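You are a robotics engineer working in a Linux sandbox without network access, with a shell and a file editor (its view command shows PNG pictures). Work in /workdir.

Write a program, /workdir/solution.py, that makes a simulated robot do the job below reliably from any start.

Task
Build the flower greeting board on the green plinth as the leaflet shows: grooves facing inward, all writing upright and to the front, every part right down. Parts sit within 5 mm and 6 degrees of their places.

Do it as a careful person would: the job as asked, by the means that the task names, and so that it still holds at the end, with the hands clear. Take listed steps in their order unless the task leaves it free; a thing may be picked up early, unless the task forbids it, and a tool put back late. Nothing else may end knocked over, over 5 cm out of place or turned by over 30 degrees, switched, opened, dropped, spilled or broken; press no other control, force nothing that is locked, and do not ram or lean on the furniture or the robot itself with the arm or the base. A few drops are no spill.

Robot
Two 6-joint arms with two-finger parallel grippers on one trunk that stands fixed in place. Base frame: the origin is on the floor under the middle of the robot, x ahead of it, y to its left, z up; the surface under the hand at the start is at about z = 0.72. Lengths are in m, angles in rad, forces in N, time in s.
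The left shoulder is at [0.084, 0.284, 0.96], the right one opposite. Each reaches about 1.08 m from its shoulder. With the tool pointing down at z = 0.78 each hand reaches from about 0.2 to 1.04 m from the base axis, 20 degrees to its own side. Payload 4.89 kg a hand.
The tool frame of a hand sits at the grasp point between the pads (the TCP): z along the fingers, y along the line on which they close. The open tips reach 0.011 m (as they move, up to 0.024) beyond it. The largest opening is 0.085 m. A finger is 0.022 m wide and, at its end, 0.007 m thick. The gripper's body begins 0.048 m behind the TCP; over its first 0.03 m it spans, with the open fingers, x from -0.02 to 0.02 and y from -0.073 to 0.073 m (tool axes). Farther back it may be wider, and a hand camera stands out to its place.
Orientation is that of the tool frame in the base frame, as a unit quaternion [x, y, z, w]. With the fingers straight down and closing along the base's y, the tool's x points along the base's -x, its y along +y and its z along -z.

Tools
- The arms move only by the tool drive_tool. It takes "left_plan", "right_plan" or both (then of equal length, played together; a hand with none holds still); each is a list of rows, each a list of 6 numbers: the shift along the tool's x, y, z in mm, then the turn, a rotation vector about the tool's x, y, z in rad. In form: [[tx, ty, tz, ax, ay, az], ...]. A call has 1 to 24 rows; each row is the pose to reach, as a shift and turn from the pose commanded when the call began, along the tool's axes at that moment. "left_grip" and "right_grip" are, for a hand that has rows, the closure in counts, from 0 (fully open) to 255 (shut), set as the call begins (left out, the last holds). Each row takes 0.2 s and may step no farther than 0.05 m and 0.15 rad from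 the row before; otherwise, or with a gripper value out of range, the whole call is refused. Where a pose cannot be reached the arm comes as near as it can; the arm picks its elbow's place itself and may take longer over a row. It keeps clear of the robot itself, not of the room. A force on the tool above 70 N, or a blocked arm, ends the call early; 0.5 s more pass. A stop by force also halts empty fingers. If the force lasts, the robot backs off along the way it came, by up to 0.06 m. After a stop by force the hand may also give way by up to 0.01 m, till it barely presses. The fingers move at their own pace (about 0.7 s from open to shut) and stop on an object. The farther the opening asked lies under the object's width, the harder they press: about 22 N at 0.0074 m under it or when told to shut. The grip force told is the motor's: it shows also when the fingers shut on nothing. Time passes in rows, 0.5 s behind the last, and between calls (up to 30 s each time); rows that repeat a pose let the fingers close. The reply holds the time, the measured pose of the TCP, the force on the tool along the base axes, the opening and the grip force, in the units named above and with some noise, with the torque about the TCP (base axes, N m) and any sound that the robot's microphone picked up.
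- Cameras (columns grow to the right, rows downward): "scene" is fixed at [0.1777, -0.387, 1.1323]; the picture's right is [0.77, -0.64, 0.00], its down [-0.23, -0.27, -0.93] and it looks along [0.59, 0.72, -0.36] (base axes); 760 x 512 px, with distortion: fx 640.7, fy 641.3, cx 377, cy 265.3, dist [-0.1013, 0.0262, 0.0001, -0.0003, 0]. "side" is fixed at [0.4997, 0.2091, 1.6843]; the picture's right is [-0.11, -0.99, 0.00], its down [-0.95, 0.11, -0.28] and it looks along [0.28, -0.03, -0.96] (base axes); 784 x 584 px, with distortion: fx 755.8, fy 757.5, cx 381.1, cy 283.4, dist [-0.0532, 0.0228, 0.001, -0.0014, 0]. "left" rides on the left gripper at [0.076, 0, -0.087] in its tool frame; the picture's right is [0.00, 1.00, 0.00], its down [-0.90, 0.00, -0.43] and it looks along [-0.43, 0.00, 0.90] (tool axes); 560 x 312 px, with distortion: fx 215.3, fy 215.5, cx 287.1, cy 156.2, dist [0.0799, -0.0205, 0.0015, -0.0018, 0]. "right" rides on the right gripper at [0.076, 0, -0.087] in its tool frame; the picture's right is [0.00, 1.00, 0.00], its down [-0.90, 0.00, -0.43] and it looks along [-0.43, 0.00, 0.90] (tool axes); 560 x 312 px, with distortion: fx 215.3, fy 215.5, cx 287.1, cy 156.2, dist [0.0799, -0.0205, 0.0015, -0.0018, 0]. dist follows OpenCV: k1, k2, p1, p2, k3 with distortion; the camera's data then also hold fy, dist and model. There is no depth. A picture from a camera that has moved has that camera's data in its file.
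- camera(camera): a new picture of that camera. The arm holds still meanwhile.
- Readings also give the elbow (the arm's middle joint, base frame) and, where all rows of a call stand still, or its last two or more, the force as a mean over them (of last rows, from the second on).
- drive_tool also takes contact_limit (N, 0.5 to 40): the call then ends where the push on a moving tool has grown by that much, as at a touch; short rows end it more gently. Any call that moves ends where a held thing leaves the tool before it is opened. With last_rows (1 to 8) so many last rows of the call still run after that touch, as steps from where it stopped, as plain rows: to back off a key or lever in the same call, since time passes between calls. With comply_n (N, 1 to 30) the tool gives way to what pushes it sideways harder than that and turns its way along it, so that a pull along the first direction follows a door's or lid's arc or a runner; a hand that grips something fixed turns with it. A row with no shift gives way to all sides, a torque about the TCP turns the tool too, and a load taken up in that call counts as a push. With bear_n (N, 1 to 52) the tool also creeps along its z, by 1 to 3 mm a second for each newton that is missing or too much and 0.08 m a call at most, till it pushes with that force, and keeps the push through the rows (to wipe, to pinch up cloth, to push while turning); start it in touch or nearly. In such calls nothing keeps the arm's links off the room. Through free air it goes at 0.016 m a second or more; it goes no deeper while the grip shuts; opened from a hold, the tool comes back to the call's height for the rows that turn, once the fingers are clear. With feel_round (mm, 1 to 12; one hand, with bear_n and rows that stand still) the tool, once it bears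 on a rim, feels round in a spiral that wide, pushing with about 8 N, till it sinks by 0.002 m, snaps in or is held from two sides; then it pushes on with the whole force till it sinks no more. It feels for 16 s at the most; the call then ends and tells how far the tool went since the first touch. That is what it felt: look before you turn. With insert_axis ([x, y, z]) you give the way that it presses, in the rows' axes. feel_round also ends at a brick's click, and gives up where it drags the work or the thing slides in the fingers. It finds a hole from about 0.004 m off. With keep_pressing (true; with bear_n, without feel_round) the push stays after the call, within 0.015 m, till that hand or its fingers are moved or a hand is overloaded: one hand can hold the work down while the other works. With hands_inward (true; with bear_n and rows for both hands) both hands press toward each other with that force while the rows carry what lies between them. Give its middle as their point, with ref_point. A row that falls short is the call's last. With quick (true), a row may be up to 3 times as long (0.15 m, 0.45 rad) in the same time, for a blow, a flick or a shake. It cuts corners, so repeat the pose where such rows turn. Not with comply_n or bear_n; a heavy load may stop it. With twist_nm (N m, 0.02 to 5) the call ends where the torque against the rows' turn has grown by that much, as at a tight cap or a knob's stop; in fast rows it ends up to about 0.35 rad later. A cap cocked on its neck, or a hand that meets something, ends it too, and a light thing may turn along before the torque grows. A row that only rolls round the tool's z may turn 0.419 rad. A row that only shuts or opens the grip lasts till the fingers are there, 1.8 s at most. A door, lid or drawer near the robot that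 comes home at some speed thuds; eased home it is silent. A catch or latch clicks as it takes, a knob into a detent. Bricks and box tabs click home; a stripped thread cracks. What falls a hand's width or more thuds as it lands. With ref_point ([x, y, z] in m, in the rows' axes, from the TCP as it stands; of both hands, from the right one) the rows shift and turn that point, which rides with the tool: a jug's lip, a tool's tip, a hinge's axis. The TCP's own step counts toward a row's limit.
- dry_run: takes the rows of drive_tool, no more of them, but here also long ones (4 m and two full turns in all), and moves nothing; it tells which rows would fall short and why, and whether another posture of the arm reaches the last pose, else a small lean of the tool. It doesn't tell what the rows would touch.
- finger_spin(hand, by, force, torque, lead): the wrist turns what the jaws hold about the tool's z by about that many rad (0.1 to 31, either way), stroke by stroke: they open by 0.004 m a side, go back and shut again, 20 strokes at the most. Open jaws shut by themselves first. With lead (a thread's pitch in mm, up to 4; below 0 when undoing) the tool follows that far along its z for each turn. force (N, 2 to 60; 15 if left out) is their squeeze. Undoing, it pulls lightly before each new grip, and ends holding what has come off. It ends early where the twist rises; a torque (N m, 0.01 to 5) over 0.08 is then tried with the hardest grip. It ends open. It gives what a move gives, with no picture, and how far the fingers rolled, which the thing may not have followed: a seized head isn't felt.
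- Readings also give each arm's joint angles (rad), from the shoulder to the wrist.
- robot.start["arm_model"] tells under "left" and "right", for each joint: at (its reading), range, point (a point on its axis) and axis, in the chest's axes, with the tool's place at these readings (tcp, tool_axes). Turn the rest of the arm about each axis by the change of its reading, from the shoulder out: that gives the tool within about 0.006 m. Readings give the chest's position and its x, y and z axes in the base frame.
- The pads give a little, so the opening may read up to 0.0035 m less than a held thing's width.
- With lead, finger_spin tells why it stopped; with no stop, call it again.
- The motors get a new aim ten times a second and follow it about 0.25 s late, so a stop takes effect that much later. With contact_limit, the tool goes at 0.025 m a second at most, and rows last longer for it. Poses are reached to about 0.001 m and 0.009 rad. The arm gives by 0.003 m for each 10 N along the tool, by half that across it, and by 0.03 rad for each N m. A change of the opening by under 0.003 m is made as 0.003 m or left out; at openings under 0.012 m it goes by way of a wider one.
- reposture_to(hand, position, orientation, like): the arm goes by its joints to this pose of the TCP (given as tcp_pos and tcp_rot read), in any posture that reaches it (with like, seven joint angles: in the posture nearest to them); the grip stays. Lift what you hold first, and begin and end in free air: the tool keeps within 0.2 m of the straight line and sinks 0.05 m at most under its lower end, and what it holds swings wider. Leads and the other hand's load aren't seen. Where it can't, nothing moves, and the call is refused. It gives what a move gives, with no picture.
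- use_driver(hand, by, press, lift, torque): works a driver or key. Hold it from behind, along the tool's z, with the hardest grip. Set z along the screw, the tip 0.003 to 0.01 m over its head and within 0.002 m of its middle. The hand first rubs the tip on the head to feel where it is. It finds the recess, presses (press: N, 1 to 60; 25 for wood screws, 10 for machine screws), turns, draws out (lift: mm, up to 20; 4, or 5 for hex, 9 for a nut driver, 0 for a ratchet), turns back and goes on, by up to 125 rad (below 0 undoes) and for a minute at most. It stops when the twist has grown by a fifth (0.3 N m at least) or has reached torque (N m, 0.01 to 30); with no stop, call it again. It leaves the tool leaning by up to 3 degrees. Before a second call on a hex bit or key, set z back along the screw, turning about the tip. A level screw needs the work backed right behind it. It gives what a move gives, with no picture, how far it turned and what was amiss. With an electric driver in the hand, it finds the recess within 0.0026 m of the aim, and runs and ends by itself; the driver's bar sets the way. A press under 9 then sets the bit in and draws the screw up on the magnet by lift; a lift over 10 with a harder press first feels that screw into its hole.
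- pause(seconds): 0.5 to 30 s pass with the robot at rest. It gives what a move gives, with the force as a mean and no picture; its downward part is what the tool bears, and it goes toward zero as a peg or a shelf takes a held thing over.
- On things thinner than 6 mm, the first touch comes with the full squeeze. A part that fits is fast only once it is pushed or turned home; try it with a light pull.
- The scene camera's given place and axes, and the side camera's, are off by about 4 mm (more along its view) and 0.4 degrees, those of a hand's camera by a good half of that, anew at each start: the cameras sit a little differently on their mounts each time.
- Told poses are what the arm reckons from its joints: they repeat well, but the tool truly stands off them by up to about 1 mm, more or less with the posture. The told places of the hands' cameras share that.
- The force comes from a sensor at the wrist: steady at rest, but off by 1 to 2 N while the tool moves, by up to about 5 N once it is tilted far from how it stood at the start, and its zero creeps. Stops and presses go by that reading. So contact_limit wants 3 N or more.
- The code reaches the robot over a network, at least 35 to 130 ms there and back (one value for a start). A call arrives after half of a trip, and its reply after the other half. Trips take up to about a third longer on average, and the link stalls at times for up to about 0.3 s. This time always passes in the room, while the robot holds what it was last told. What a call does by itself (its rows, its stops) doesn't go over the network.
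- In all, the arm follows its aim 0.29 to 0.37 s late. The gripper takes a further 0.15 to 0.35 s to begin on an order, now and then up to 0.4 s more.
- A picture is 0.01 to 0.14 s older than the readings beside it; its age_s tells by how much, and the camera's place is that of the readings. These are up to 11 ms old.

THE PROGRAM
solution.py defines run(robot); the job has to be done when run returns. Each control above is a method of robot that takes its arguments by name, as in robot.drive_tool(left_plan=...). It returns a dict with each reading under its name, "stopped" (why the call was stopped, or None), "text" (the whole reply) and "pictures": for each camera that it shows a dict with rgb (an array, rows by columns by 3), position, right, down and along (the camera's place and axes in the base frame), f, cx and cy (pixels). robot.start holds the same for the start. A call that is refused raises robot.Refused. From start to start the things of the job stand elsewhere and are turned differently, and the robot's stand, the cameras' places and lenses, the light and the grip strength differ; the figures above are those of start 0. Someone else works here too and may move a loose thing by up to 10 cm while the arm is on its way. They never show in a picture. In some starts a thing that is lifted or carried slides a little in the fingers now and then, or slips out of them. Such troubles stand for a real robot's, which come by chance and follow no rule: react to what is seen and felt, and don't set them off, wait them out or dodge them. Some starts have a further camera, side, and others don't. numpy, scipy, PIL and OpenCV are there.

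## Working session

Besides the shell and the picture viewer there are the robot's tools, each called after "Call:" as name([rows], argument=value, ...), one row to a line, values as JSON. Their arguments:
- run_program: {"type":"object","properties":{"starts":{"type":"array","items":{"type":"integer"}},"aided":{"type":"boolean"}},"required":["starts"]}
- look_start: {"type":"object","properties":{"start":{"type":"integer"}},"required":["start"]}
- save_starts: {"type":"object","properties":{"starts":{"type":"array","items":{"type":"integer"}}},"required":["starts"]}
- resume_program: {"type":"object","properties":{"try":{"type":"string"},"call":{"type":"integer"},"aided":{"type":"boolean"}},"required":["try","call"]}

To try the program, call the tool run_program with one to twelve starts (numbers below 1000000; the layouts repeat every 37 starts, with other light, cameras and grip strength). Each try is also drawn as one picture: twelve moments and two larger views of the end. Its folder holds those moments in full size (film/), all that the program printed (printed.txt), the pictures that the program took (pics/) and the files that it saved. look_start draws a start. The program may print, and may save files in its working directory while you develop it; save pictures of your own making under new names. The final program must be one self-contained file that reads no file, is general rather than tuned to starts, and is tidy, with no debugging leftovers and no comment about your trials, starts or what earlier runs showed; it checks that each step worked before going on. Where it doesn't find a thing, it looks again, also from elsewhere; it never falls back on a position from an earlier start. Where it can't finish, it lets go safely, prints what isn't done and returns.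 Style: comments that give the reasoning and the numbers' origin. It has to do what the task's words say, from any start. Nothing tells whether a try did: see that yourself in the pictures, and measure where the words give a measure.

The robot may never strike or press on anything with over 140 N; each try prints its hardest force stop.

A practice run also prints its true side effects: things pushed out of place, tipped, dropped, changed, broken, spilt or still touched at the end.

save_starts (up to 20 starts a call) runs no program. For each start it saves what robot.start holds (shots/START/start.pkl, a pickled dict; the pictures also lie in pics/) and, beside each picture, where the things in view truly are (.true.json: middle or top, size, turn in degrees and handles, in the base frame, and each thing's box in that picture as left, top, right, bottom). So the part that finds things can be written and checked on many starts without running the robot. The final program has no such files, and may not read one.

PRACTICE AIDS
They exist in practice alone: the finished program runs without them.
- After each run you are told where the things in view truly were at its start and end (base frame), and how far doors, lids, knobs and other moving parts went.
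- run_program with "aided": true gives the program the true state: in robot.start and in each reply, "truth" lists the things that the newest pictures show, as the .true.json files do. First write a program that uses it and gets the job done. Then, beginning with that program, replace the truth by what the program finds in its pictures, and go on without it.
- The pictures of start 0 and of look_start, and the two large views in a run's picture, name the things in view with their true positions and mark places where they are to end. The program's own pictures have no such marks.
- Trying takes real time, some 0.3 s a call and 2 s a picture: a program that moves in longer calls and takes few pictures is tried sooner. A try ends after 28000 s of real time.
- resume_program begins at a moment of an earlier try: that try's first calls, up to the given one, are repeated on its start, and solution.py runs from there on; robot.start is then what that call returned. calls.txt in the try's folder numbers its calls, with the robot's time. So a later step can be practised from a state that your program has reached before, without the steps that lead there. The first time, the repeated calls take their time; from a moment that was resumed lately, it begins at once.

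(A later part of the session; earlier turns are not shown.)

```bash
cd /workdir; cat dev/src/10_base.py dev/src/20_arm_shape.py dev/src/40_shapes.py
```

```text
"""Builds the flower greeting board in the leaflet's order: posts, red panel, blue panel, crown,
posies, name card.

Each part goes through the same loop: find it by colour, measure it by fitting its outline, plan a
grasp that suits both the picking and the placing, carry it, let the other hand's camera check how it
lies in the fingers, lower it by feel, and look that it sits. A part that has fallen is searched for in
any pose and, where one grasp cannot right it, passed from hand to hand.

Lengths are in m and angles in rad. A pose is a 4 x 4 matrix in the base frame.
"""
import contextlib
import functools
import itertools

import cv2
import numpy as np
from scipy import ndimage
from scipy.linalg import block_diag
from scipy.sparse.csgraph import dijkstra
from scipy.spatial import ConvexHull
from scipy.spatial.transform import Rotation

X, Y, Z = np.eye(3)
BENCH_Z = 0.72
HANDS = ("left", "right")
inverse = np.linalg.inv


class Trouble(Exception):
    """A step did not go as planned; the job looks again and retries."""


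class PlinthMoved(Trouble):
    """The plinth has to be found anew."""


# ---------------------------------------------------------------------------------------- geometry

def turn(axis, angle):
    return Rotation.from_rotvec(np.asarray(axis, float) * angle).as_matrix()


def pose(place=(0, 0, 0), axes=np.eye(3)):
    result = np.eye(4)
    result[:3, :3], result[:3, 3] = axes, place
    return result


def apply(frame, points):
    return np.asarray(points, float) @ frame[:3, :3].T + frame[:3, 3]


def shifted(frame, by):
    return pose(frame[:3, 3] + by, frame[:3, :3])


def nudged(frame, step):
    """The frame shifted by step[:3] and turned by step[3:], both in its own axes."""
    return frame @ pose(step[:3], Rotation.from_rotvec(step[3:]).as_matrix())


def difference(first, second):
    """The step with which nudged() takes the first frame to the second."""
    relative = inverse(first) @ second
    return np.r_[relative[:3, 3], Rotation.from_matrix(relative[:3, :3]).as_rotvec()]


def apart(first, second):
    """Distance and angle between two frames."""
    step = difference(first, second)
    return np.linalg.norm(step[:3]), np.linalg.norm(step[3:])


def between(first, second, shares):
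    """Frames at these shares of the straight way from one frame to another."""
    step, shares = difference(first, second), np.asarray(shares, float)[:, None]
    frames = np.tile(np.eye(4), (len(shares), 1, 1))
    frames[:, :3, :3] = Rotation.from_rotvec(shares * step[3:]).as_matrix()
    frames[:, :3, 3] = shares * step[:3]
    return first @ frames


def unit(vectors):
    return vectors / np.maximum(np.linalg.norm(vectors, axis=-1, keepdims=True), 1e-12)


def wrap(angle):
    return (angle + np.pi) % (2 * np.pi) - np.pi


class Boxes:
    """A set of oriented boxes: their frames and half sizes."""

    def __init__(self, frames=(), halves=()):
        self.frames = np.array(frames, float).reshape(-1, 4, 4)
        self.halves = np.array(halves, float).reshape(-1, 3)

    @classmethod
    def spanning(cls, *corner_pairs):
        """Boxes along the axes, each given by two opposite corners in mm."""
        pairs = np.array(corner_pairs, float) / 1000
        return cls([pose((a + b) / 2) for a, b in pairs], [abs(b - a) / 2 for a, b in pairs])

    def __add__(self, other):
        return Boxes(np.r_[self.frames, other.frames], np.r_[self.halves, other.halves])

    def at(self, frame):
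        return Boxes(frame @ self.frames, self.halves)

    def grown(self, by):
        return Boxes(self.frames, self.halves + by)

    @property
    def highest(self):
        return (self.frames[:, 2, 3] + np.sum(abs(self.frames[:, 2, :3]) * self.halves, axis=1)).max(initial=0)

    def near(self, points, radius):
        """Those boxes that may come within the radius of the points."""
        low, high = points.reshape(-1, 3).min(0, initial=9) - radius, points.reshape(-1, 3).max(0, initial=-9) + radius
        middles, spans = self.frames[:, :3, 3], np.einsum("bij,bj->bi", abs(self.frames[:, :3, :3]), self.halves)
        close = np.all((middles + spans > low) & (middles - spans < high), axis=1)
        return Boxes(self.frames[close], self.halves[close])

    def local(self, points):
        """Points (..., 3) in each box's own axes: (..., box, 3)."""
        axes = self.frames[:, :3, :3]
        return np.tensordot(points, axes, (-1, 1)) - np.einsum("bi,bij->bj", self.frames[:, :3, 3], axes)

    def distance(self, points):
        """Each point's distance to the nearest box, below 0 inside."""
        over = np.abs(self.local(points)) - self.halves
        each = np.linalg.norm(np.maximum(over, 0), axis=-1) + np.minimum(over.max(-1), 0)
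        return each.min(-1, initial=1.0)

    def entry(self, eye, ways):
        """How far each unit way leads from the eye till it meets a box (slab test); 9 m if it meets none."""
        ranges = np.full(len(ways), 9.0)
        for frame, half in zip(self.frames, self.halves):
            offset = frame[:3, 3] - eye
            along = ways @ offset
            near = np.flatnonzero(offset @ offset - np.maximum(along, 0) ** 2 < half @ half)
            start, way = -offset @ frame[:3, :3], ways[near] @ frame[:3, :3] + 1e-12
            first, second = (-half - start) / way, (half - start) / way
            enter, leave = np.minimum(first, second).max(1), np.maximum(first, second).min(1)
            ranges[near] = np.where((enter < leave) & (leave > 0), np.minimum(ranges[near], enter), ranges[near])
        return ranges

    def hide(self, eye, points):
        return self.entry(eye, unit(points - eye)) < np.linalg.norm(points - eye, axis=1)

    def gaps(self, frames, others):
        """For each frame: how far these boxes, carried by it, stay from the others.

        The widest gap along the 15 separating axes of a pair, which never overstates the distance.
        Pairs that are far apart anyway are left out, so gaps are told up to 0.03 m only.
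        """
        if len(frames) > 100:  # in portions, to spare memory
            return np.concatenate([self.gaps(half, others) for half in np.array_split(frames, 2)])
        result = np.full(len(frames), 0.03)
        mine = frames[:, None] @ self.frames
        others = others.near(mine[..., :3, 3], np.linalg.norm(self.halves, axis=1).max() + 0.03)
        over = np.maximum(np.abs(others.local(mine[..., :3, 3])) - others.halves, 0)
        near = np.linalg.norm(over, axis=-1) - np.linalg.norm(self.halves, axis=1)[:, None] < 0.03
        n, i, j = np.nonzero(near)
        a, b = mine[n, i], others.frames[j]
        axes_a, axes_b = a[:, :3, :3].swapaxes(1, 2), b[:, :3, :3].swapaxes(1, 2)
        crossed = np.cross(axes_a[:, :, None], axes_b[:, None]).reshape(-1, 9, 3)
        axes = np.concatenate([axes_a, axes_b, unit(crossed)], axis=1)
        gap = (np.abs(axes @ (a[:, :3, 3:] - b[:, :3, 3:]))
               - np.abs(axes @ a[:, :3, :3]) @ self.halves[i][..., None]
               - np.abs(axes @ b[:, :3, :3]) @ others.halves[j][..., None])[..., 0]
        gap[:, 6:][np.linalg.norm(crossed, axis=-1) < 1e-6] = -1
        np.minimum.at(result, n, gap.max(1))
        return result


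# ------------------------------------------------------------------------------- the robot's shape

FULL_GAP = 0.085
CAMERA_PLACE = np.array([0.076, 0, -0.087])  # in the tool frame, from the robot's data
CAMERA_PITCH = np.arcsin(0.43)               # the camera looks this far in from the tool's z
# The platform between the shoulders and its mast, measured from above.
TRUNK = Boxes.spanning([(-120, -560, 0), (185, 560, 800)], [(-120, -40, 800), (-40, 40, 1600)])


def tip_reach(gap):
    """How far the finger tips stand beyond the TCP: they swing on 57 mm links, 24 mm when shut."""
    return 0.024 - 0.057 + np.sqrt(0.057 ** 2 - (gap / 2 - 0.006) ** 2)


def finger_boxes(gap):
    """Pads, finger backs, knuckle links and palm at this opening, measured with the other hand's camera."""
    half, tip, share = 500 * gap, 1000 * tip_reach(gap), gap / FULL_GAP
    knuckle = np.array([0, 56 + 10 * share, -62 - 24 * share])
    finger = np.array([0, half + 21 + 6 * share, tip - 46])
    boxes = Boxes.spanning([(-19, -42, -100), (19, 42, -75)], [(-19, -22, -75), (19, 22, -46)])
    for side in (1, -1):
        flip = np.array([1, side, 1])
        boxes += Boxes.spanning(flip * [(-11, half, tip - 38), (11, half + 7.5, tip)],
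                                flip * [(-8, half, tip - 38), (8, half + 13, tip - 6)],
                                flip * [(-18, half + 1, tip - 52), (18, half + 22, tip - 36)])
        inner = (np.array([0, 13, -80]), np.array([0, half + 9, tip - 45]), 20)
        for start, end, width in ((knuckle, finger, 16), inner):
            way = flip * (end - start)
            frame = pose(flip * (start + end) / 2000, turn(X, np.arctan2(-way[1], way[2])))
            boxes += Boxes([frame], [np.array([width, 8, np.linalg.norm(way) / 2 + 7]) / 1000])
    return boxes


def hand_boxes(gap):
    """The fingers with the camera, its bracket and the plug box on the other side."""
    mount = turn(Y, -CAMERA_PITCH)
    return (finger_boxes(gap) + Boxes.spanning([(-58, -20, -121), (-30, 20, -80)])
            + Boxes([pose((0.0835, 0, -0.099), mount), pose((0.055, 0, -0.112), mount)],
                    [(0.015, 0.016, 0.015), (0.022, 0.008, 0.007)]))


class Linkage:
    """Closed-form kinematics of one arm in its elbow-up posture, with lengths from its arm_model."""

    # Balls that cover the links: (from point, to point, how many, radius). Points as in solve().
    LINKS = ((0, 1, 7, 0.062), (1, 2, 2, 0.066), (2, 3, 8, 0.048), (4, 5, 4, 0.046),
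             (5, 6, 3, 0.044), (7, 8, 7, 0.041))
    RADII = np.concatenate([[radius] * count for _, _, count, radius in LINKS])

    def __init__(self, model, chest):
        points, across = np.array(model["point"]) + chest, np.array(model["axis"][1])
        self.base = points[0]
        self.offsets = (points - self.base) @ across
        flat = points - np.outer(self.offsets, across)
        self.upper, self.fore = np.linalg.norm(flat[3] - flat[1]), np.linalg.norm(flat[4] - flat[3])
        last_axis = np.array(model["axis"][6])
        self.wrist = np.linalg.norm(np.cross(points[6] - points[5], last_axis))
        self.tool = abs((np.array(model["tcp"]) + chest - points[5]) @ last_axis)
        self.roll_limit, self.nod_range = model["range"][6][1], model["range"][4]

    def solve(self, tools):
        """For tool poses: whether each is in easy reach, the last joint's angle, and the balls' centres."""
        along, side = tools[:, :3, 2], self.offsets[5]
        centre = tools[:, :3, 3] - self.tool * along
        reach = centre - self.base
        radius = np.maximum(np.hypot(reach[:, 0], reach[:, 1]), abs(side))
        heading = np.arctan2(reach[:, 1], reach[:, 0]) - np.arcsin(side / radius)
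        ahead = np.stack([np.cos(heading), np.sin(heading), 0 * heading], 1)
        across = np.cross(Z, ahead)
        bend = np.cross(along, across)
        fifth = unit(bend)
        wrist = centre - self.wrist * fifth
        out, up = np.sum((wrist - self.base) * ahead, 1), wrist[:, 2] - self.base[2]
        cosine = (out ** 2 + up ** 2 - self.upper ** 2 - self.fore ** 2) / (2 * self.upper * self.fore)
        knee = np.arccos(np.clip(cosine, -1, 1))
        lean = np.arctan2(out, up) - np.arctan2(self.fore * np.sin(knee),
                                                self.upper + self.fore * np.cos(knee))
        elbow = self.base + self.upper * (np.sin(lean)[:, None] * ahead + np.cos(lean)[:, None] * Z)
        roll = np.arctan2(np.sum(fifth * tools[:, :3, 1], 1), -np.sum(fifth * tools[:, :3, 0], 1))
        nod = lean + knee + np.arctan2(fifth[:, 2], np.sum(fifth * ahead, 1))  # the first wrist joint
        # Margins: the elbow neither stretched nor folded, the wrist away from its singular posture
        # and not turned back on itself, its joints short of their stops.
        good = ((knee > 0.3) & (knee < 2.7) & (lean > -1.3) & (radius > 0.19)
                & (np.linalg.norm(bend, axis=1) > 0.35) & (np.sum(fifth * ahead, 1) > -0.3)
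                & (nod > self.nod_range[0] + 0.15) & (nod < self.nod_range[1] - 0.15)
                & (np.abs(roll) < self.roll_limit - 0.12))
        inner, outer = self.offsets[1] * across, self.offsets[3] * across
        forearm_end = wrist - side * across + outer
        points = (self.base + inner, elbow + inner, elbow + outer, forearm_end,
                  forearm_end, wrist - 0.012 * fifth, centre + 0.005 * fifth,
                  centre - 0.012 * along, tools[:, :3, 3] - 0.125 * along)
        balls = [points[a] + share * (points[b] - points[a])
                 for a, b, count, _ in self.LINKS for share in np.linspace(0, 1, count)]
        # The body ends flat at 0.1 m behind the TCP; the last ball also covers its rim.
        return good, roll, np.stack(balls, 1)



# ------------------------------------------------------------------------------- the parts' shapes

def block(low, high):
    return list(itertools.product(*zip(low, high)))


def lathe(*profile):
    """Corners of a round solid with these (radius, height) rings."""
    angles = np.arange(14) * 2 * np.pi / 14
    return [(radius * np.cos(a), radius * np.sin(a), height) for radius, height in profile for a in angles]


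class Solid:
    """A convex piece of a part, from its corners in mm. `rough` is how far its outline may stray."""

    def __init__(self, corners, colour, back=None, rough=0.0):
        self.hull, self.looks, self.rough = ConvexHull(np.array(corners, float) / 1000), (colour, back), rough
        self.normals, self.offsets = self.hull.equations[:, :3], self.hull.equations[:, 3]
        self.colours = np.where(self.normals[:, 1] > 0.99, COLOURS.index(back or colour), COLOURS.index(colour))

    def at(self, frame):
        return Solid(1000 * apply(frame, self.hull.points), *self.looks, self.rough)

    def hides(self, eye, points):
        """Which points lie behind it or in it, by more than the 0.2 mm that spares its own edges."""
        out_eye, out = (p @ self.normals.T + self.offsets + 0.0002 for p in (eye, points))
        share = out_eye / np.where(out_eye == out, 1e-12, out_eye - out)
        enter = np.where(out < out_eye, share, 0).max(1)
        return enter < np.minimum(np.where(out > out_eye, share, 1).min(1), 1)

    def patches(self, count, random):
        """Points spread over the faces, as rows: place, normal, area, colour."""
        corners = self.hull.points[self.hull.simplices]
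        areas = np.linalg.norm(np.cross(corners[:, 1] - corners[:, 0], corners[:, 2] - corners[:, 0]), axis=1) / 2
        faces = np.searchsorted(np.cumsum(areas) / areas.sum(), (np.arange(count) + 0.5) / count)
        places = np.einsum("nk,nki->ni", random.dirichlet((1, 1, 1), count), corners[faces])
        return np.c_[places, self.normals[faces], np.full(count, areas.sum() / count), self.colours[faces]]

    def edges(self):
        """Points some 4 mm apart on the edges, as rows: place, the piece of edge that each stands for, both
        faces' normals, the roughness, both faces' colours, and a further colour that may show there."""
        rows, shade = [], COLOURS.index(SHADES.get(self.looks[0], self.looks[0]))
        for face, neighbours in enumerate(self.hull.neighbors):
            for pair in ([face, other] for other in neighbours[neighbours > face]):
                if np.dot(*self.normals[pair]) < 0.9999:
                    start, end = self.hull.points[np.intersect1d(*self.hull.simplices[pair])]
                    count = max(1, round(np.linalg.norm(end - start) / 0.004))
                    piece = (end - start) / count
                    rows += [(*start + (i + 0.5) * piece, *piece, *self.normals[pair].flat, self.rough,
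                              *self.colours[pair], shade) for i in range(count)]
        return np.array(rows)


class Shape:
    """A kind of thing. Its origin is the middle of its foot, z is up and its front faces -y.

    rests:    its orientations at rest, but for the turn about the vertical
    likeness: the turns about its middle that leave its outline as it is, but are not the same
    symmetry: the turns about its middle that change nothing
    hollows:  dark openings that tell the likenesses apart, as (middle, normal, step to the plain face)
    grips:    where it can be held, as (point, closing axis, width, cost)
    stand:    the wooden block that it stands in, in the kit
    """

    def __init__(self, name, solids, boxes, rests, likeness=(), symmetry=(), hollows=(), grips=(), stand=Boxes()):
        self.name, self.solids, self.boxes, self.grips, self.stand = name, solids, boxes, grips, stand
        self.rests, self.corners = np.array(rests), np.concatenate([s.hull.points[s.hull.vertices] for s in solids])
        low, high = self.corners.min(0), self.corners.max(0)
        self.middle, self.size, self.length = (low + high) / 2, high - low, (high - low).max()
        self.likeness, self.symmetry = (np.array([pose(self.middle - axes @ self.middle, axes)
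                                                  for axes in (UPRIGHT, *turns)]) for turns in (likeness, symmetry))
        # Marks are rows of place, normal and brightness.
        self.marks = np.array([(*np.add(middle, light * np.array(step)) / 1000, *normal, light)
                               for middle, normal, step in hollows for light in (0, 1)]).reshape(-1, 7)
        random, area = np.random.default_rng(0), sum(s.hull.area for s in solids)
        patches = np.concatenate([s.patches(round(140 * s.hull.area / area), random) for s in solids])
        buried = [(patches[:, :3] + 0.001 * patches[:, 3:6]) @ s.normals.T + s.offsets < 0 for s in solids]
        self.patches = patches[~np.any([b.all(1) for b in buried], axis=0)]
        self.edges = np.concatenate([s.edges() for s in solids])
        self.colours = {COLOURS[int(colour)] for colour in self.patches[:, 7]}
        self.steady = len(rests) == 1  # it never falls over


def flat_part(name, size, colours, grips, stand):
    span = np.multiply(size, (-0.5, -0.5, 0)), np.multiply(size, (0.5, 0.5, 1))
    return Shape(name, [Solid(block(*span), *colours)], Boxes.spanning(span),
                 [UPRIGHT, turn(X, QUARTER), turn(X, -QUARTER)], [turn(axis, np.pi) for axis in (Z, Y, X)],
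                 grips=grips, stand=Boxes.spanning(stand))


# Sizes in mm, measured in the hand cameras' pictures.
UPRIGHT, QUARTER = np.eye(3), np.pi / 2
PLINTH_TOP = 28
SOCKET_X, SOCKET_Y, SOCKET_DEPTH = 100, 20, 22
HOLE_X, HOLE_Y, HOLE_DEPTH = 88, -28, 20
SLOT_Y, SLOT_DEPTH = -30, 10
POST_LENGTH, PANEL_HEIGHT, CROWN_DEPTH = 173, 66, 16
STAND_FLOOR = 0.006  # m; parts stand this far above the bench in their blocks

PLINTH_SPAN = (-125, -50, 0), (125, 50, PLINTH_TOP)
PLINTH = Shape("plinth", [Solid(block(*PLINTH_SPAN), "teal")], Boxes.spanning(PLINTH_SPAN),
               [UPRIGHT], likeness=[turn(Z, np.pi)],
               hollows=[((side * SOCKET_X + dx, SOCKET_Y + dy, PLINTH_TOP), Z, (0, 19, 0))
                        for side in (-1, 1) for dx in (-5, 5) for dy in (-5, 5)]
               + [((x, SLOT_Y, PLINTH_TOP), Z, (0, 10, 0)) for x in range(-25, 26, 10)])
# The gold stripe along its foot passes for the lower edge, so the long lower edges are left out.
PLINTH.edges = PLINTH.edges[(PLINTH.edges[:, 2] > 0) | (PLINTH.edges[:, 3] == 0)]

# A post's groove is in its +x face and runs from end to end.
POST = Shape("post", [Solid(block((-9, -9, 3), (9, 9, POST_LENGTH - 3))
                            + block((-7.5, -7.5, 0), (7.5, 7.5, POST_LENGTH)), "gold")],
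             Boxes.spanning([(-9, -9, 0), (9, 9, POST_LENGTH)]), [UPRIGHT, turn(X, QUARTER)],
             likeness=[turn(Z, quarters * QUARTER) for quarters in (1, 2, 3)], symmetry=[turn(X, np.pi)],
             hollows=[((9, 0, z), X, (0, side * 5.5, 0)) for z in range(15, 165, 10) for side in (-1, 1)],
             grips=[((0, 0, z), axis, 18, cost) for z, cost in ((155, 0), (125, 0.1), (90, 0.2)) for axis in (X, Y)],
             stand=Boxes.spanning([(-23, -76, -6), (23, 23, 20)]))
# Its chamfered ends mirror the room, which blurs their edges.
POST.edges[abs(POST.edges[:, 5]) < 0.0035, 12] = 0.0015

# A panel is pinched at its top edge; one that lies flat can only be taken across its edges.
PANEL_GRIPS = ([((x, 0, 48), Y, 5, abs(x) / 100) for x in (-60, -30, 0, 30, 60)]
               + [((x, 0, PANEL_HEIGHT / 2), Z, PANEL_HEIGHT, 0.5 + abs(x) / 100) for x in (-50, -20, 0, 20, 50)])
RED_PANEL, BLUE_PANEL = (flat_part(colour + " panel", (192, 5, PANEL_HEIGHT), (colour, "grey"), PANEL_GRIPS,
                                   [(-109, -23, -6), (109, 23, 14)]) for colour in ("red", "blue"))
for panel in (RED_PANEL, BLUE_PANEL):  # a border of flowers, 12 mm wide, runs along the front's long edges
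    panel.edges[panel.edges[:, 3] != 0, 15] = COLOURS.index("petal")
    panel.patches = panel.patches[(panel.patches[:, 4] > -0.9) | (abs(panel.patches[:, 2] - panel.middle[2]) < 0.02)]
# In front of the board the hand has no room to pinch the card's faces, so it is set in by its ends.
CARD = flat_part("name card", (64, 3, 40), ["white"],
                 [((0, 0, 31), X, 64, 0), ((0, 0, 20), X, 64, 0.2), ((0, 0, 20), Z, 40, 0.5)]
                 + [((x, 0, z), Y, 3, 0.3) for x, z in ((0, 28), (0, 10), (-20, 20), (20, 20))],
                 [(-42, -14, -5), (42, 14, 9)])

ARCH = [(x, side * half, z) for x in np.linspace(-116, 116, 9) for side in (-1, 1)
        for half, z in ((14, 22), (15, 52 - 22 * (x / 116) ** 2), (6, 60 - 22 * (x / 116) ** 2))]
CROWN = Shape("crown", [Solid(ARCH, "petal", rough=0.002), Solid(block((-118, -16, 0), (118, 16, 22)), "leaf")],
              Boxes.spanning([(-118, -16, 0), (118, 16, 46)], [(-85, -16, 46), (85, 16, 62)]),
              [UPRIGHT, turn(X, QUARTER)], symmetry=[turn(Z, np.pi)],
              grips=[((x, 0, 18), Y, 32, x / 60) for x in (0, 30, 55)] + [((0, 0, 31), Z, 62, 1)])
CROWN.colours |= {"white", "gold"}

POSY = Shape("posy", [Solid(lathe((13, 32), (17, 37), (16.5, 45), (12, 52), (5, 55)), "gold", rough=0.001),
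                      Solid(lathe((3, 25), (13, 32)), "leaf", rough=0.001),
                      Solid(lathe((1.8, 0), (3, 2.5), (3, 25)), "leaf")],
             Boxes.spanning([(-3, -3, 0), (3, 3, 28)], [(-16, -16, 28), (16, 16, 55)]),
             [turn(X, tilt) for tilt in (0, 0, 1.3, 1.6, 1.9, 2.3, np.pi)],
             symmetry=[turn(Z, sixteenths * np.pi / 8) for sixteenths in range(1, 16)],
             grips=[((0, 0, 42), X, 34, 0), ((0, 0, 11), X, 6, 2)])

# A leaflet is a sheet that leans back by 0.5 rad on a base plate.
SHEET = [(x, y + thickness, z) for x in (-210, 210) for y, z in ((0, 0), (147, 265)) for thickness in (0, 3)]
LEAFLET = Shape("leaflet", [Solid(SHEET, "white"), Solid(block((-210, 3, 0), (210, 193, 2)), "white")],
                Boxes([pose((0, 0.078, 0.131), turn(X, -0.506))], [(0.21, 0.004, 0.152)])
                + Boxes.spanning([(-210, 0, 0), (210, 193, 3)], [(-150, 70, 0), (150, 193, 120)]), [UPRIGHT])
LEAFLET.colours |= {"grey", "petal"}


class Thing:
    """A part and where it is believed to be."""

    def __init__(self, shape, frame):
        self.shape, self.frame = shape, frame
        self.sides_known = len(shape.likeness) == 1
        self.shown = {}  # set by fit(): the outline's tally for each view

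    @property
    def middle(self):
        return apply(self.frame, self.shape.middle)

    @property
    def boxes(self):
        return self.shape.boxes.at(self.frame)

    @property
    def upright(self):
        return self.frame[2, 2] > 0.98

    @property
    def points(self):
        return apply(self.frame, self.shape.patches[::5, :3])

    def match(self):
        """The share of its outline that the views show. A short piece matches by chance more easily,
        so each view is charged a few points."""
        found, due, *_ = np.sum(list(self.shown.values()), axis=0)
        return found / (due + 8 + 3 * len(self.shown))

    def belied_by(self, views, share=0.3):
        """Whether these views show less than that share of its outline, or of its ends."""
        found, due, ends_found, ends_due = np.sum([self.shown[view] for view in views], axis=0)
        return found < share * due - 4 or ends_found < 0.15 * ends_due - 2
```

```bash
cd /workdir; cat dev/src/70_arm.py dev/src/80_grasp.py
```

```text
# ---------------------------------------------------------------------------------------- the arms

MARGIN = 0.015  # kept from everything on free ways: the model is good to about 5 mm, and rows cut corners


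def pointing_down(heading, pitch=0.0):
    """Tool axes with the camera looking toward the heading; a pitch leans the fingers that way too."""
    return turn(Z, heading) @ np.diag([-1.0, 1, -1]) @ turn(Y, -pitch)


def line(first, second, shift=0.012, swing=0.05):
    """Poses at most so far apart on the straight way, both ends included."""
    length, angle = apart(first, second)
    return between(first, second, np.linspace(0, 1, 2 + int(max(length / shift, angle / swing))))


def lines(poses, *steps):
    return np.concatenate([line(a, b, *steps) for a, b in zip(poses, poses[1:])])


def carrying_toll(room, shape, frames):
    """What a metre costs with a part at these frames. It should travel over the bench and low, in case it
    falls, but above the 62 mm of the loose parts, which someone may have moved."""
    places = apply(inverse(room.bench), frames[:, :3] @ np.r_[shape.middle, 1])
    lowest = (shape.corners @ frames[:, 2, :3].T).min(0) + frames[:, 2, 3] - BENCH_Z
    return 1 + 8 * np.maximum(lowest - 0.08, 0) + 3 * ramp(lowest, 0.075, 0.05) + 6 * ramp(places[:, :2].min(1), 0.08, 0)


class Arm:
    """One arm: its readings, its shape, and the ways that it can take."""

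    def __init__(self, name, start):
        self.name, self.linkage = name, Linkage(start["arm_model"][name], start["chest position"])
        self.column = Boxes([pose(self.linkage.base - 0.04 * Z)], [(0.075, 0.075, 0.125)])
        self.held = None  # the thing in the fingers
        self.random = np.random.default_rng(3)
        self.read(start)

    @property
    def hold(self):
        """The held thing's pose in the tool frame."""
        return inverse(self.tool) @ self.held.frame if self.held else None

    def read(self, reply):
        hold = self.hold
        self.tool = pose(reply[self.name + "_tcp_pos"], Rotation.from_quat(reply[self.name + "_tcp_rot"]).as_matrix())
        self.gap = float(np.clip(reply[self.name + "_finger_gap"], 0, FULL_GAP))
        if self.held:
            self.held.frame = self.tool @ hold

    @property
    def shape(self):
        """The hand and what it holds, in the tool frame."""
        return hand_boxes(self.gap) + (self.held.shape.boxes.at(self.hold) if self.held else Boxes())

    def links(self, tool):
        """A box round each link, from the shoulder out."""
        balls, boxes = iter(self.linkage.solve(tool[None])[2][0]), Boxes()
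        for _, _, count, radius in Linkage.LINKS:
            first, *_, last = itertools.islice(balls, count)
            along = unit(last - first)
            across = unit(np.cross(along, (0.01, 0.02, 1)))
            boxes += Boxes([pose((first + last) / 2, np.c_[across, np.cross(along, across), along])],
                           [(radius, radius, np.linalg.norm(last - first) / 2 + 0.7 * radius)])
        return boxes

    def sweep(self, tools):
        """The room that the whole arm takes at these poses."""
        shape = self.shape  # the controller wants some 0.02 m more round the links than they measure
        return sum((self.links(tool).grown(0.02) + shape.at(tool) for tool in tools), self.column.grown(0.02))

    def clearance(self, tools, shape, obstacles, links_need=0.0):
        """For each pose: whether it is in reach, and how far the arm stays off the obstacles and itself."""
        good, _, balls = self.linkage.solve(tools)
        gaps = shape.gaps(tools, obstacles + self.column)
        for part in (slice(2, 17), slice(17, None)):  # the long links, then the wrist; the shoulder stays put
            nearby = obstacles.near(balls[:, part], 0.1)
            gaps = np.minimum(gaps, (nearby.distance(balls[:, part]) - Linkage.RADII[part]).min(1) - links_need)
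        own = (balls[:, :17] - tools[:, None, :3, 3]) @ tools[:, :3, :3]
        return good, np.minimum(gaps, (shape.distance(own) - Linkage.RADII[:17]).min(1) - 0.01)

    def free(self, tools, shape, obstacles, margin=MARGIN):
        result = self.linkage.solve(tools)[0]
        if result.any():
            result[result] = self.clearance(tools[result], shape, obstacles)[1] > margin
        return result

    def stations(self, start, goal, count):
        """Poses that a way may lead through: above and behind both ends, and at random round about."""
        random = self.random
        poses = [shifted(end, Z * up - back * end[:3, 2]) for end in (start, goal)
                 for up, back in ((0.03, 0), (0.06, 0), (0.1, 0), (0.15, 0), (0.22, 0), (0, 0.06), (0.05, 0.12))]
        for middle in between(start, goal, random.random(count)):
            if random.random() < 0.6:
                middle[:3, :3] = pointing_down(random.uniform(-np.pi, np.pi), random.normal(0, 0.25))
            inward = random.uniform(0, 0.4) * (self.linkage.base - middle[:3, 3]) * (1, 1, 0)
            poses.append(shifted(middle, inward * random.integers(2) + random.normal(0, 0.06, 3) + 0.08 * Z))
        return np.array(poses)

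    def route(self, start, goal, shape, obstacles, toll=None):
        """The cheapest free chain of straight moves, or None. Moves are checked only once they are wanted."""
        ends = np.array([start, goal])
        reachable, own_gaps = self.clearance(ends, shape, obstacles)

        def passable(first, second):
            poses = line(first, second)
            good, gaps = self.clearance(poses, shape, obstacles)
            # Close to an end that is itself tight, it is enough not to come closer.
            off = np.linalg.norm(poses[:, None, :3, 3] - ends[:, :3, 3], axis=-1)
            needed = np.where(off < 0.12, np.minimum(own_gaps - 0.001, MARGIN), MARGIN).min(1)
            return np.all((good | (off[:, 0] < 0.06) & ~reachable[0]) & (gaps > needed))

        for count in (60, 300) if reachable[1] and own_gaps[1] > 0 else ():
            nodes = self.stations(start, goal, count)
            nodes = np.r_[ends, nodes[self.free(nodes, shape, obstacles)]]
            quaternions = Rotation.from_matrix(nodes[:, :3, :3]).as_quat()
            angles = 2 * np.arccos(np.minimum(abs(quaternions @ quaternions.T), 1))
            lengths = np.linalg.norm(nodes[:, None, :3, 3] - nodes[:, :3, 3], axis=-1)
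            rates = toll(nodes) if toll else np.ones(len(nodes))
            rolls = self.linkage.solve(nodes)[1]
            costs = (lengths + 0.12 * angles) * (rates[:, None] + rates) / 2 + 0.03
            costs[(angles > 2.6) | (abs(rolls[:, None] - rolls) > 3.6)] = np.inf  # past the last joint's stop
            passed = set()
            for _ in range(count * 2):
                before = dijkstra(costs, indices=1, return_predecessors=True)[1]
                if before[0] < 0:
                    break
                chain = [0]
                while chain[-1] != 1:
                    chain.append(before[chain[-1]])
                for move in set(zip(chain, chain[1:])) - passed:
                    if not passable(*nodes[list(move)]):
                        costs[move] = costs[move[::-1]] = np.inf
                        break
                    passed.add(move)
                else:
                    return list(nodes[chain])
        return None


class Rig:
    """Both arms and the cameras, moved with the room in mind."""

    def __init__(self, robot):
        self.robot, self.arms = robot, [Arm(name, robot.start) for name in HANDS]
        self.cameras = {name: Camera(name) for name in robot.start["pictures"]}
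        self.first_views = [self.view(name, picture) for name, picture in robot.start["pictures"].items()]
        self.room, self.random = Room(bench_corner(self.first_views)), np.random.default_rng(4)

    def other(self, arm):
        return self.arms[arm is self.arms[0]]

    def view(self, name, picture):
        cover = Boxes()
        for arm in self.arms:
            links = arm.links(arm.tool)
            if arm.name == name:  # its camera lies within the boxes of the wrist and of the camera itself
                cover += finger_boxes(arm.gap).at(arm.tool) + Boxes(links.frames[:3], links.halves[:3])
            else:
                cover += hand_boxes(arm.gap).at(arm.tool) + links
        return View(self.cameras[name], picture, cover.grown(0.002) + TRUNK)

    def look(self, name):
        return self.view(name, self.robot.camera(camera=name)["pictures"][name])

    def fixed_views(self):
        return [self.look(name) for name in self.cameras if name not in HANDS]

    def call(self, arm, rows, **options):
        """One call of drive_tool; returns why it was stopped, if it was."""
        try:
            reply = self.robot.drive_tool(**{arm.name + "_plan": [[float(v) for v in row] for row in rows]}, **options)
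        except self.robot.Refused as refusal:
            raise Trouble(f"the {arm.name} arm refused a move: {refusal}")
        gaps, stopped = [each.gap for each in self.arms], reply["stopped"] or ""
        for each in self.arms:
            each.read(reply)
        for each, gap in zip(self.arms, gaps):
            if each.held and (each.gap < gap - min(0.006, 0.6 * gap) or each is arm and "left the tool" in stopped):
                part, each.held = each.held, None
                self.room.things.remove(part)
                raise Trouble(f"the {part.shape.name} slipped out of the {each.name} hand")
        return stopped

    def grip(self, arm, gap):
        """Sets the opening (85 mm at 0 counts, shut at 255) and waits for the fingers."""
        self.call(arm, np.zeros((6, 6)), **{arm.name + "_grip": round(255 * (1 - np.clip(gap / FULL_GAP, 0, 1)))})

    def drive(self, arm, poses, shift=0.04, touch=None):
        """Moves through the poses in straight lines. With `touch` (N) it goes slowly and may end at a
        touch, which is then told by returning True."""
        steps, origin = [], arm.tool
        for first, second in zip([origin, *poses], poses):
            steps += [*line(first, second, shift, 0.13)[1:], second]  # the repeat keeps a corner sharp
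        steps.append(steps[-1])  # pictures are up to 0.14 s old, so the hand must have come to rest
        for chunk in np.array_split(steps, 1 + len(steps) // 24):
            rows = [difference(origin, step) * (1000, 1000, 1000, 1, 1, 1) for step in chunk]
            stopped = self.call(arm, rows, **({"contact_limit": touch} if touch else {}))
            origin = chunk[-1]
            short = apart(arm.tool, origin)[0] > 0.01
            if touch and ("as much as was asked" in stopped or short and not stopped):
                return True
            if stopped or short:
                raise Trouble(f"the {arm.name} arm did not get through: {stopped or 'it fell short'}")
        return False

    def way(self, arm, start, goal, shape, obstacles, part=None, hold=None):
        def toll(tools):
            return carrying_toll(self.room, part.shape, tools @ hold)
        return arm.route(start, goal, shape, obstacles, toll if part else None)

    def go(self, arm, goal, afterwards=(), other_stays=False, avoid=Boxes()):
        """Takes a free way to the goal, the other arm clearing that and the poses to come afterwards.
        Returns whether there was such a way."""
        other, obstacles = self.other(arm), self.room.obstacles(arm.held) + avoid
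        for heed_other in (True,) if other_stays else (False, True):
            around = other.sweep([other.tool]) if heed_other else other.column.grown(0.06)
            way = self.way(arm, arm.tool, goal, arm.shape, obstacles + around, arm.held, arm.hold)
            if way and (other_stays or self.make_way(other, arm.sweep(lines([*way, *afterwards], 0.05, 0.25)))):
                self.drive(arm, way[1:])
                return True
        return False

    def make_way(self, arm, needed):
        """Gets the arm out of the needed room, to the nearest of its resting poses that is."""
        if arm.free(arm.tool[None], arm.shape, needed)[0]:
            return True
        rests = np.array([pose(arm.linkage.base + turn(Z, heading) @ (radius, 0, height), pointing_down(heading))
                          for heading in np.arange(-1.8, 1.9, 0.2) for radius in (0.3, 0.42, 0.54)
                          for height in (0.08, 0.18)])
        rests = rests[arm.free(rests, arm.shape, self.room.obstacles(arm.held) + needed, 0.028)]
        nearest = sorted(rests, key=lambda rest: np.dot(apart(arm.tool, rest), (1, 0.1)))
        return any(self.go(arm, rest, other_stays=True) for rest in nearest[:4])

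    def look_at(self, points, distance, arms, earlier=(), facing=(), ignoring=(), avoid=Boxes(), above=0.0):
        """A picture of the points from about that distance, from another side than the earlier views and, if
        possible, from one of the `facing` directions; None if no arm gets to such a place. The hand ends
        at least `above` the bench. An arm that holds a part stays where it is."""
        target, tools, eyes, costs, choices = points.mean(0), [], [], [], []
        bearings = np.array([np.arctan2(*(target - view.frame[:3, 3])[1::-1]) for view in earlier])
        for heading, height, farther in itertools.product(np.arange(16) * np.pi / 8, (0.2, 0.45, 0.7, 0.95, 1.2, 1.45),
                                                          (1, 1.3, 1.7)):
            # Aimed 0.2 rad above the picture's middle, where the fingers hide nothing.
            axes = pointing_down(heading, QUARTER - height - CAMERA_PITCH + 0.2)
            sight = turn(Z, heading) @ (-np.cos(height), 0, np.sin(height))
            eyes.append(target + farther * distance * sight)
            tools.append(pose(eyes[-1] - axes @ CAMERA_PLACE, axes))
            # From the opposite side, an upright edge shows the same as before; from across, most that is new.
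            sameness = np.cos(bearings - heading) ** 2 * np.where(np.cos(bearings - heading) > 0, 1.5, 0.8)
            costs.append(2 * np.log(farther) + abs(height - 0.8) + sameness.sum()
                         + 3 * min((1 - sight @ way for way in facing), default=0) + 0.1 * self.random.random())
        tools = np.array(tools)
        for arm in arms:
            other = self.other(arm)
            around = other.sweep([other.tool]) if other.held else Boxes()
            obstacles = self.room.obstacles() + self.room.top.grown((0, 0, above)) + avoid + around
            blockers = self.room.furnishings(*ignoring)
            if other.held:
                blockers += other.links(other.tool) + hand_boxes(other.gap).at(other.tool)
            for i in np.flatnonzero(arm.free(tools, arm.shape, obstacles, 0.02)):
                hidden = blockers.near(np.r_[points, [eyes[i]]], 0).hide(eyes[i], points).mean()
                choices.append((costs[i] + 3 * hidden + np.dot(apart(arm.tool, tools[i]), (0.6, 0.12)), i, arm))
        for _, i, arm in sorted(choices, key=lambda choice: choice[0])[:5]:
            if self.go(arm, tools[i], other_stays=bool(self.other(arm).held)):
                return self.look(arm.name)
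        return None

    def looks_at(self, count, points, distance, arms, earlier=(), **wishes):
        """Up to so many pictures, each from another side."""
        views = []
        for _ in range(count):
            views += filter(None, [self.look_at(points, distance, arms, [*earlier, *views], **wishes)])
        return views


# ---------------------------------------------------------------------------------------- grasping

BACK_OFF = 0.05  # the hand comes to a part, and leaves it, along a straight line this long
# How far the finger tips reach past a grip's point, with a cost: shallow grips are for lying parts.
DEPTHS = ((0.014, 0), (0.007, 0.5), (0.001, 1.5))


def opening_for(width):
    """10 mm of play on each side: enough for the measuring error and the sway of a part in its block."""
    return min(width + 0.02, FULL_GAP)


def drawn_back(tools, by=BACK_OFF):
    return tools @ pose(-by * Z)


@functools.cache
def grasps_of(shape):
    """The ways to hold a shape: tool poses in its frame, the widths between the pads, and costs."""
    tools, widths, costs = [], [], []
    for (point, axis, width, cost), (depth, shallow), flip, angle in itertools.product(
            shape.grips, DEPTHS, (1, -1), np.arange(24) * np.pi / 12):
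        along = turn(axis, angle) @ np.roll(axis, 1)
        place = np.array(point) / 1000 + (depth - tip_reach(width / 1000)) * along
        tools.append(pose(place, np.c_[np.cross(flip * axis, along), flip * axis, along]))
        widths.append(width / 1000)
        costs.append(cost + shallow)
    tools, widths, costs = np.array(tools), np.array(widths), np.array(costs)
    fits = np.zeros(len(tools), bool)
    for width in set(widths):  # the part must stay clear of the palm and the camera
        fits[widths == width] = hand_boxes(width + 0.008).gaps(tools[widths == width], shape.boxes) > 0.003
    return tools[fits], widths[fits], costs[fits]


def awkwardness(arm, tools, widths, lift, obstacles):
    """What it costs to take or set down a part at each tool pose; infinite where the hand, open and shut,
    drawn back and lifted, is not free and in reach. A leaning hand and a tight place cost more."""
    costs, widths = np.full(tools.shape[:-2], np.inf), np.broadcast_to(widths, tools.shape[:-2])
    for width in np.unique(widths):
        left = (widths == width) & (tools[..., 2, 2] < 0.05)
        tight, opening = np.zeros(left.shape), opening_for(width)
        for gap, back, up in ((width, 0, 0), (opening, 0, 0), (opening, BACK_OFF, 0), (width, 0, lift),
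                              (opening, BACK_OFF / 2, 0), (width, 0, lift / 3), (width, 0, 2 * lift / 3)):
            if left.any():
                poses = pose(up * Z) @ drawn_back(tools[left], back)
                good, gaps = arm.clearance(poses, hand_boxes(gap), obstacles, links_need=0.01)
                tight[left] += 0.25 * ramp(gaps, 0.015, 0)
                left[left] = good & (gaps > 0)
        costs[left] = tight[left] + np.arccos(-tools[left][:, 2, 2].clip(-1, 1)) ** 2
    return costs


def lift_for(part, room):
    """How far a part has to rise till it is clear of what it stands in."""
    lifts = np.arange(0.025, 0.2, 0.005)
    gaps = part.shape.boxes.gaps(np.array([shifted(part.frame, up * Z) for up in lifts]), room.furnishings(part))
    return lifts[np.argmax(gaps > MARGIN)] if np.any(gaps > MARGIN) else 0.05


def grasps_beside(giving, shape, wishes, random):
    """The most wished grasps that keep clear of the giver's hand (boxes in the part's frame), as
    (tool poses in that frame, widths, costs)."""
    tools, widths, _ = grasps_of(shape)
    tools, widths = (shape.symmetry[:, None] @ tools).reshape(-1, 4, 4), np.tile(widths, len(shape.symmetry))
    costs = np.tile(wishes, len(shape.symmetry))
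    order, kept = np.argsort(costs + 0.3 * random.random(len(costs)))[:1200], np.zeros(0, int)
    for batch in np.array_split(order, 8):
        for width, back, opened in itertools.product(set(widths[batch]), (0, BACK_OFF / 2, BACK_OFF), (0, 1)):
            among = batch[(widths[batch] == width) & np.isfinite(costs[batch])]
            gaps = hand_boxes(opening_for(width) if opened else width).gaps(drawn_back(tools[among], back), giving)
            costs[among] += np.where(gaps > 0.002, 0.5 * ramp(gaps, 0.015, 0), np.inf)
        kept = np.r_[kept, batch[np.isfinite(costs[batch])]]
        if len(kept) >= 40:
            break
    return tools[kept], widths[kept], costs[kept]


def meetings(rig, giver, hold, gap, part, wishes):
    """Where a part that the giver holds like this can be passed on, the best first, as (its frame, the
    taker's grasp, the width). `wishes` tells what each grasp would cost the taker."""
    taker, random, count = rig.other(giver), rig.random, 20000
    giving = (hand_boxes(gap) + hand_boxes(opening_for(gap))).at(inverse(hold))
    tools, widths, costs = grasps_beside(giving, part.shape, wishes, random)
    if not len(tools):
        return
    # Half of the tries have the part about upright, where the taker's camera can see its faces best.
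    chosen, frames = np.arange(count) % len(tools), np.tile(np.eye(4), (count, 1, 1))
    leans = np.c_[random.normal(0, 1, (count, 2)) * random.choice((0.35, 1.6), (count, 1)), np.zeros(count)]
    frames[:, :3, :3] = (Rotation.from_rotvec(np.outer(random.uniform(-np.pi, np.pi, count), Z))
                         * Rotation.from_rotvec(leans)).as_matrix()
    frames[:, :3, 3] = random.uniform((0.3, -0.5, BENCH_Z + 0.06), (0.85, 0.5, BENCH_Z + 0.33), (count, 3))
    costs = costs[chosen] + 1 - frames[:, 2, 2] + carrying_toll(rig.room, part.shape, frames)
    if giver.held and part.sides_known:  # staying where it is saves a move
        frames[:len(tools)], costs[:len(tools)] = part.frame, costs[:len(tools)] - 5
    gives, takes = frames @ inverse(hold), frames @ tools[chosen]
    good = np.all([arm.linkage.solve(drawn_back(poses, back))[0] for arm, poses in ((giver, gives), (taker, takes))
                   for back in (0, BACK_OFF)], axis=0)
    obstacles = rig.room.obstacles(part)
    good[good] = giver.free(gives[good], hand_boxes(gap) + part.shape.boxes.at(hold), obstacles, 0.02)
    for i in sorted(np.flatnonzero(good), key=costs.__getitem__)[:150]:
        width, around = widths[chosen[i]], obstacles + giver.links(gives[i]).grown(0.02) + giver.column
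        if (taker.free(np.array([takes[i], drawn_back(takes[i])]), hand_boxes(opening_for(width)), around).all()
                and giver.free(drawn_back(gives[i:i + 1]), hand_boxes(FULL_GAP), obstacles)[0]):
            yield frames[i], tools[chosen[i]], width
```

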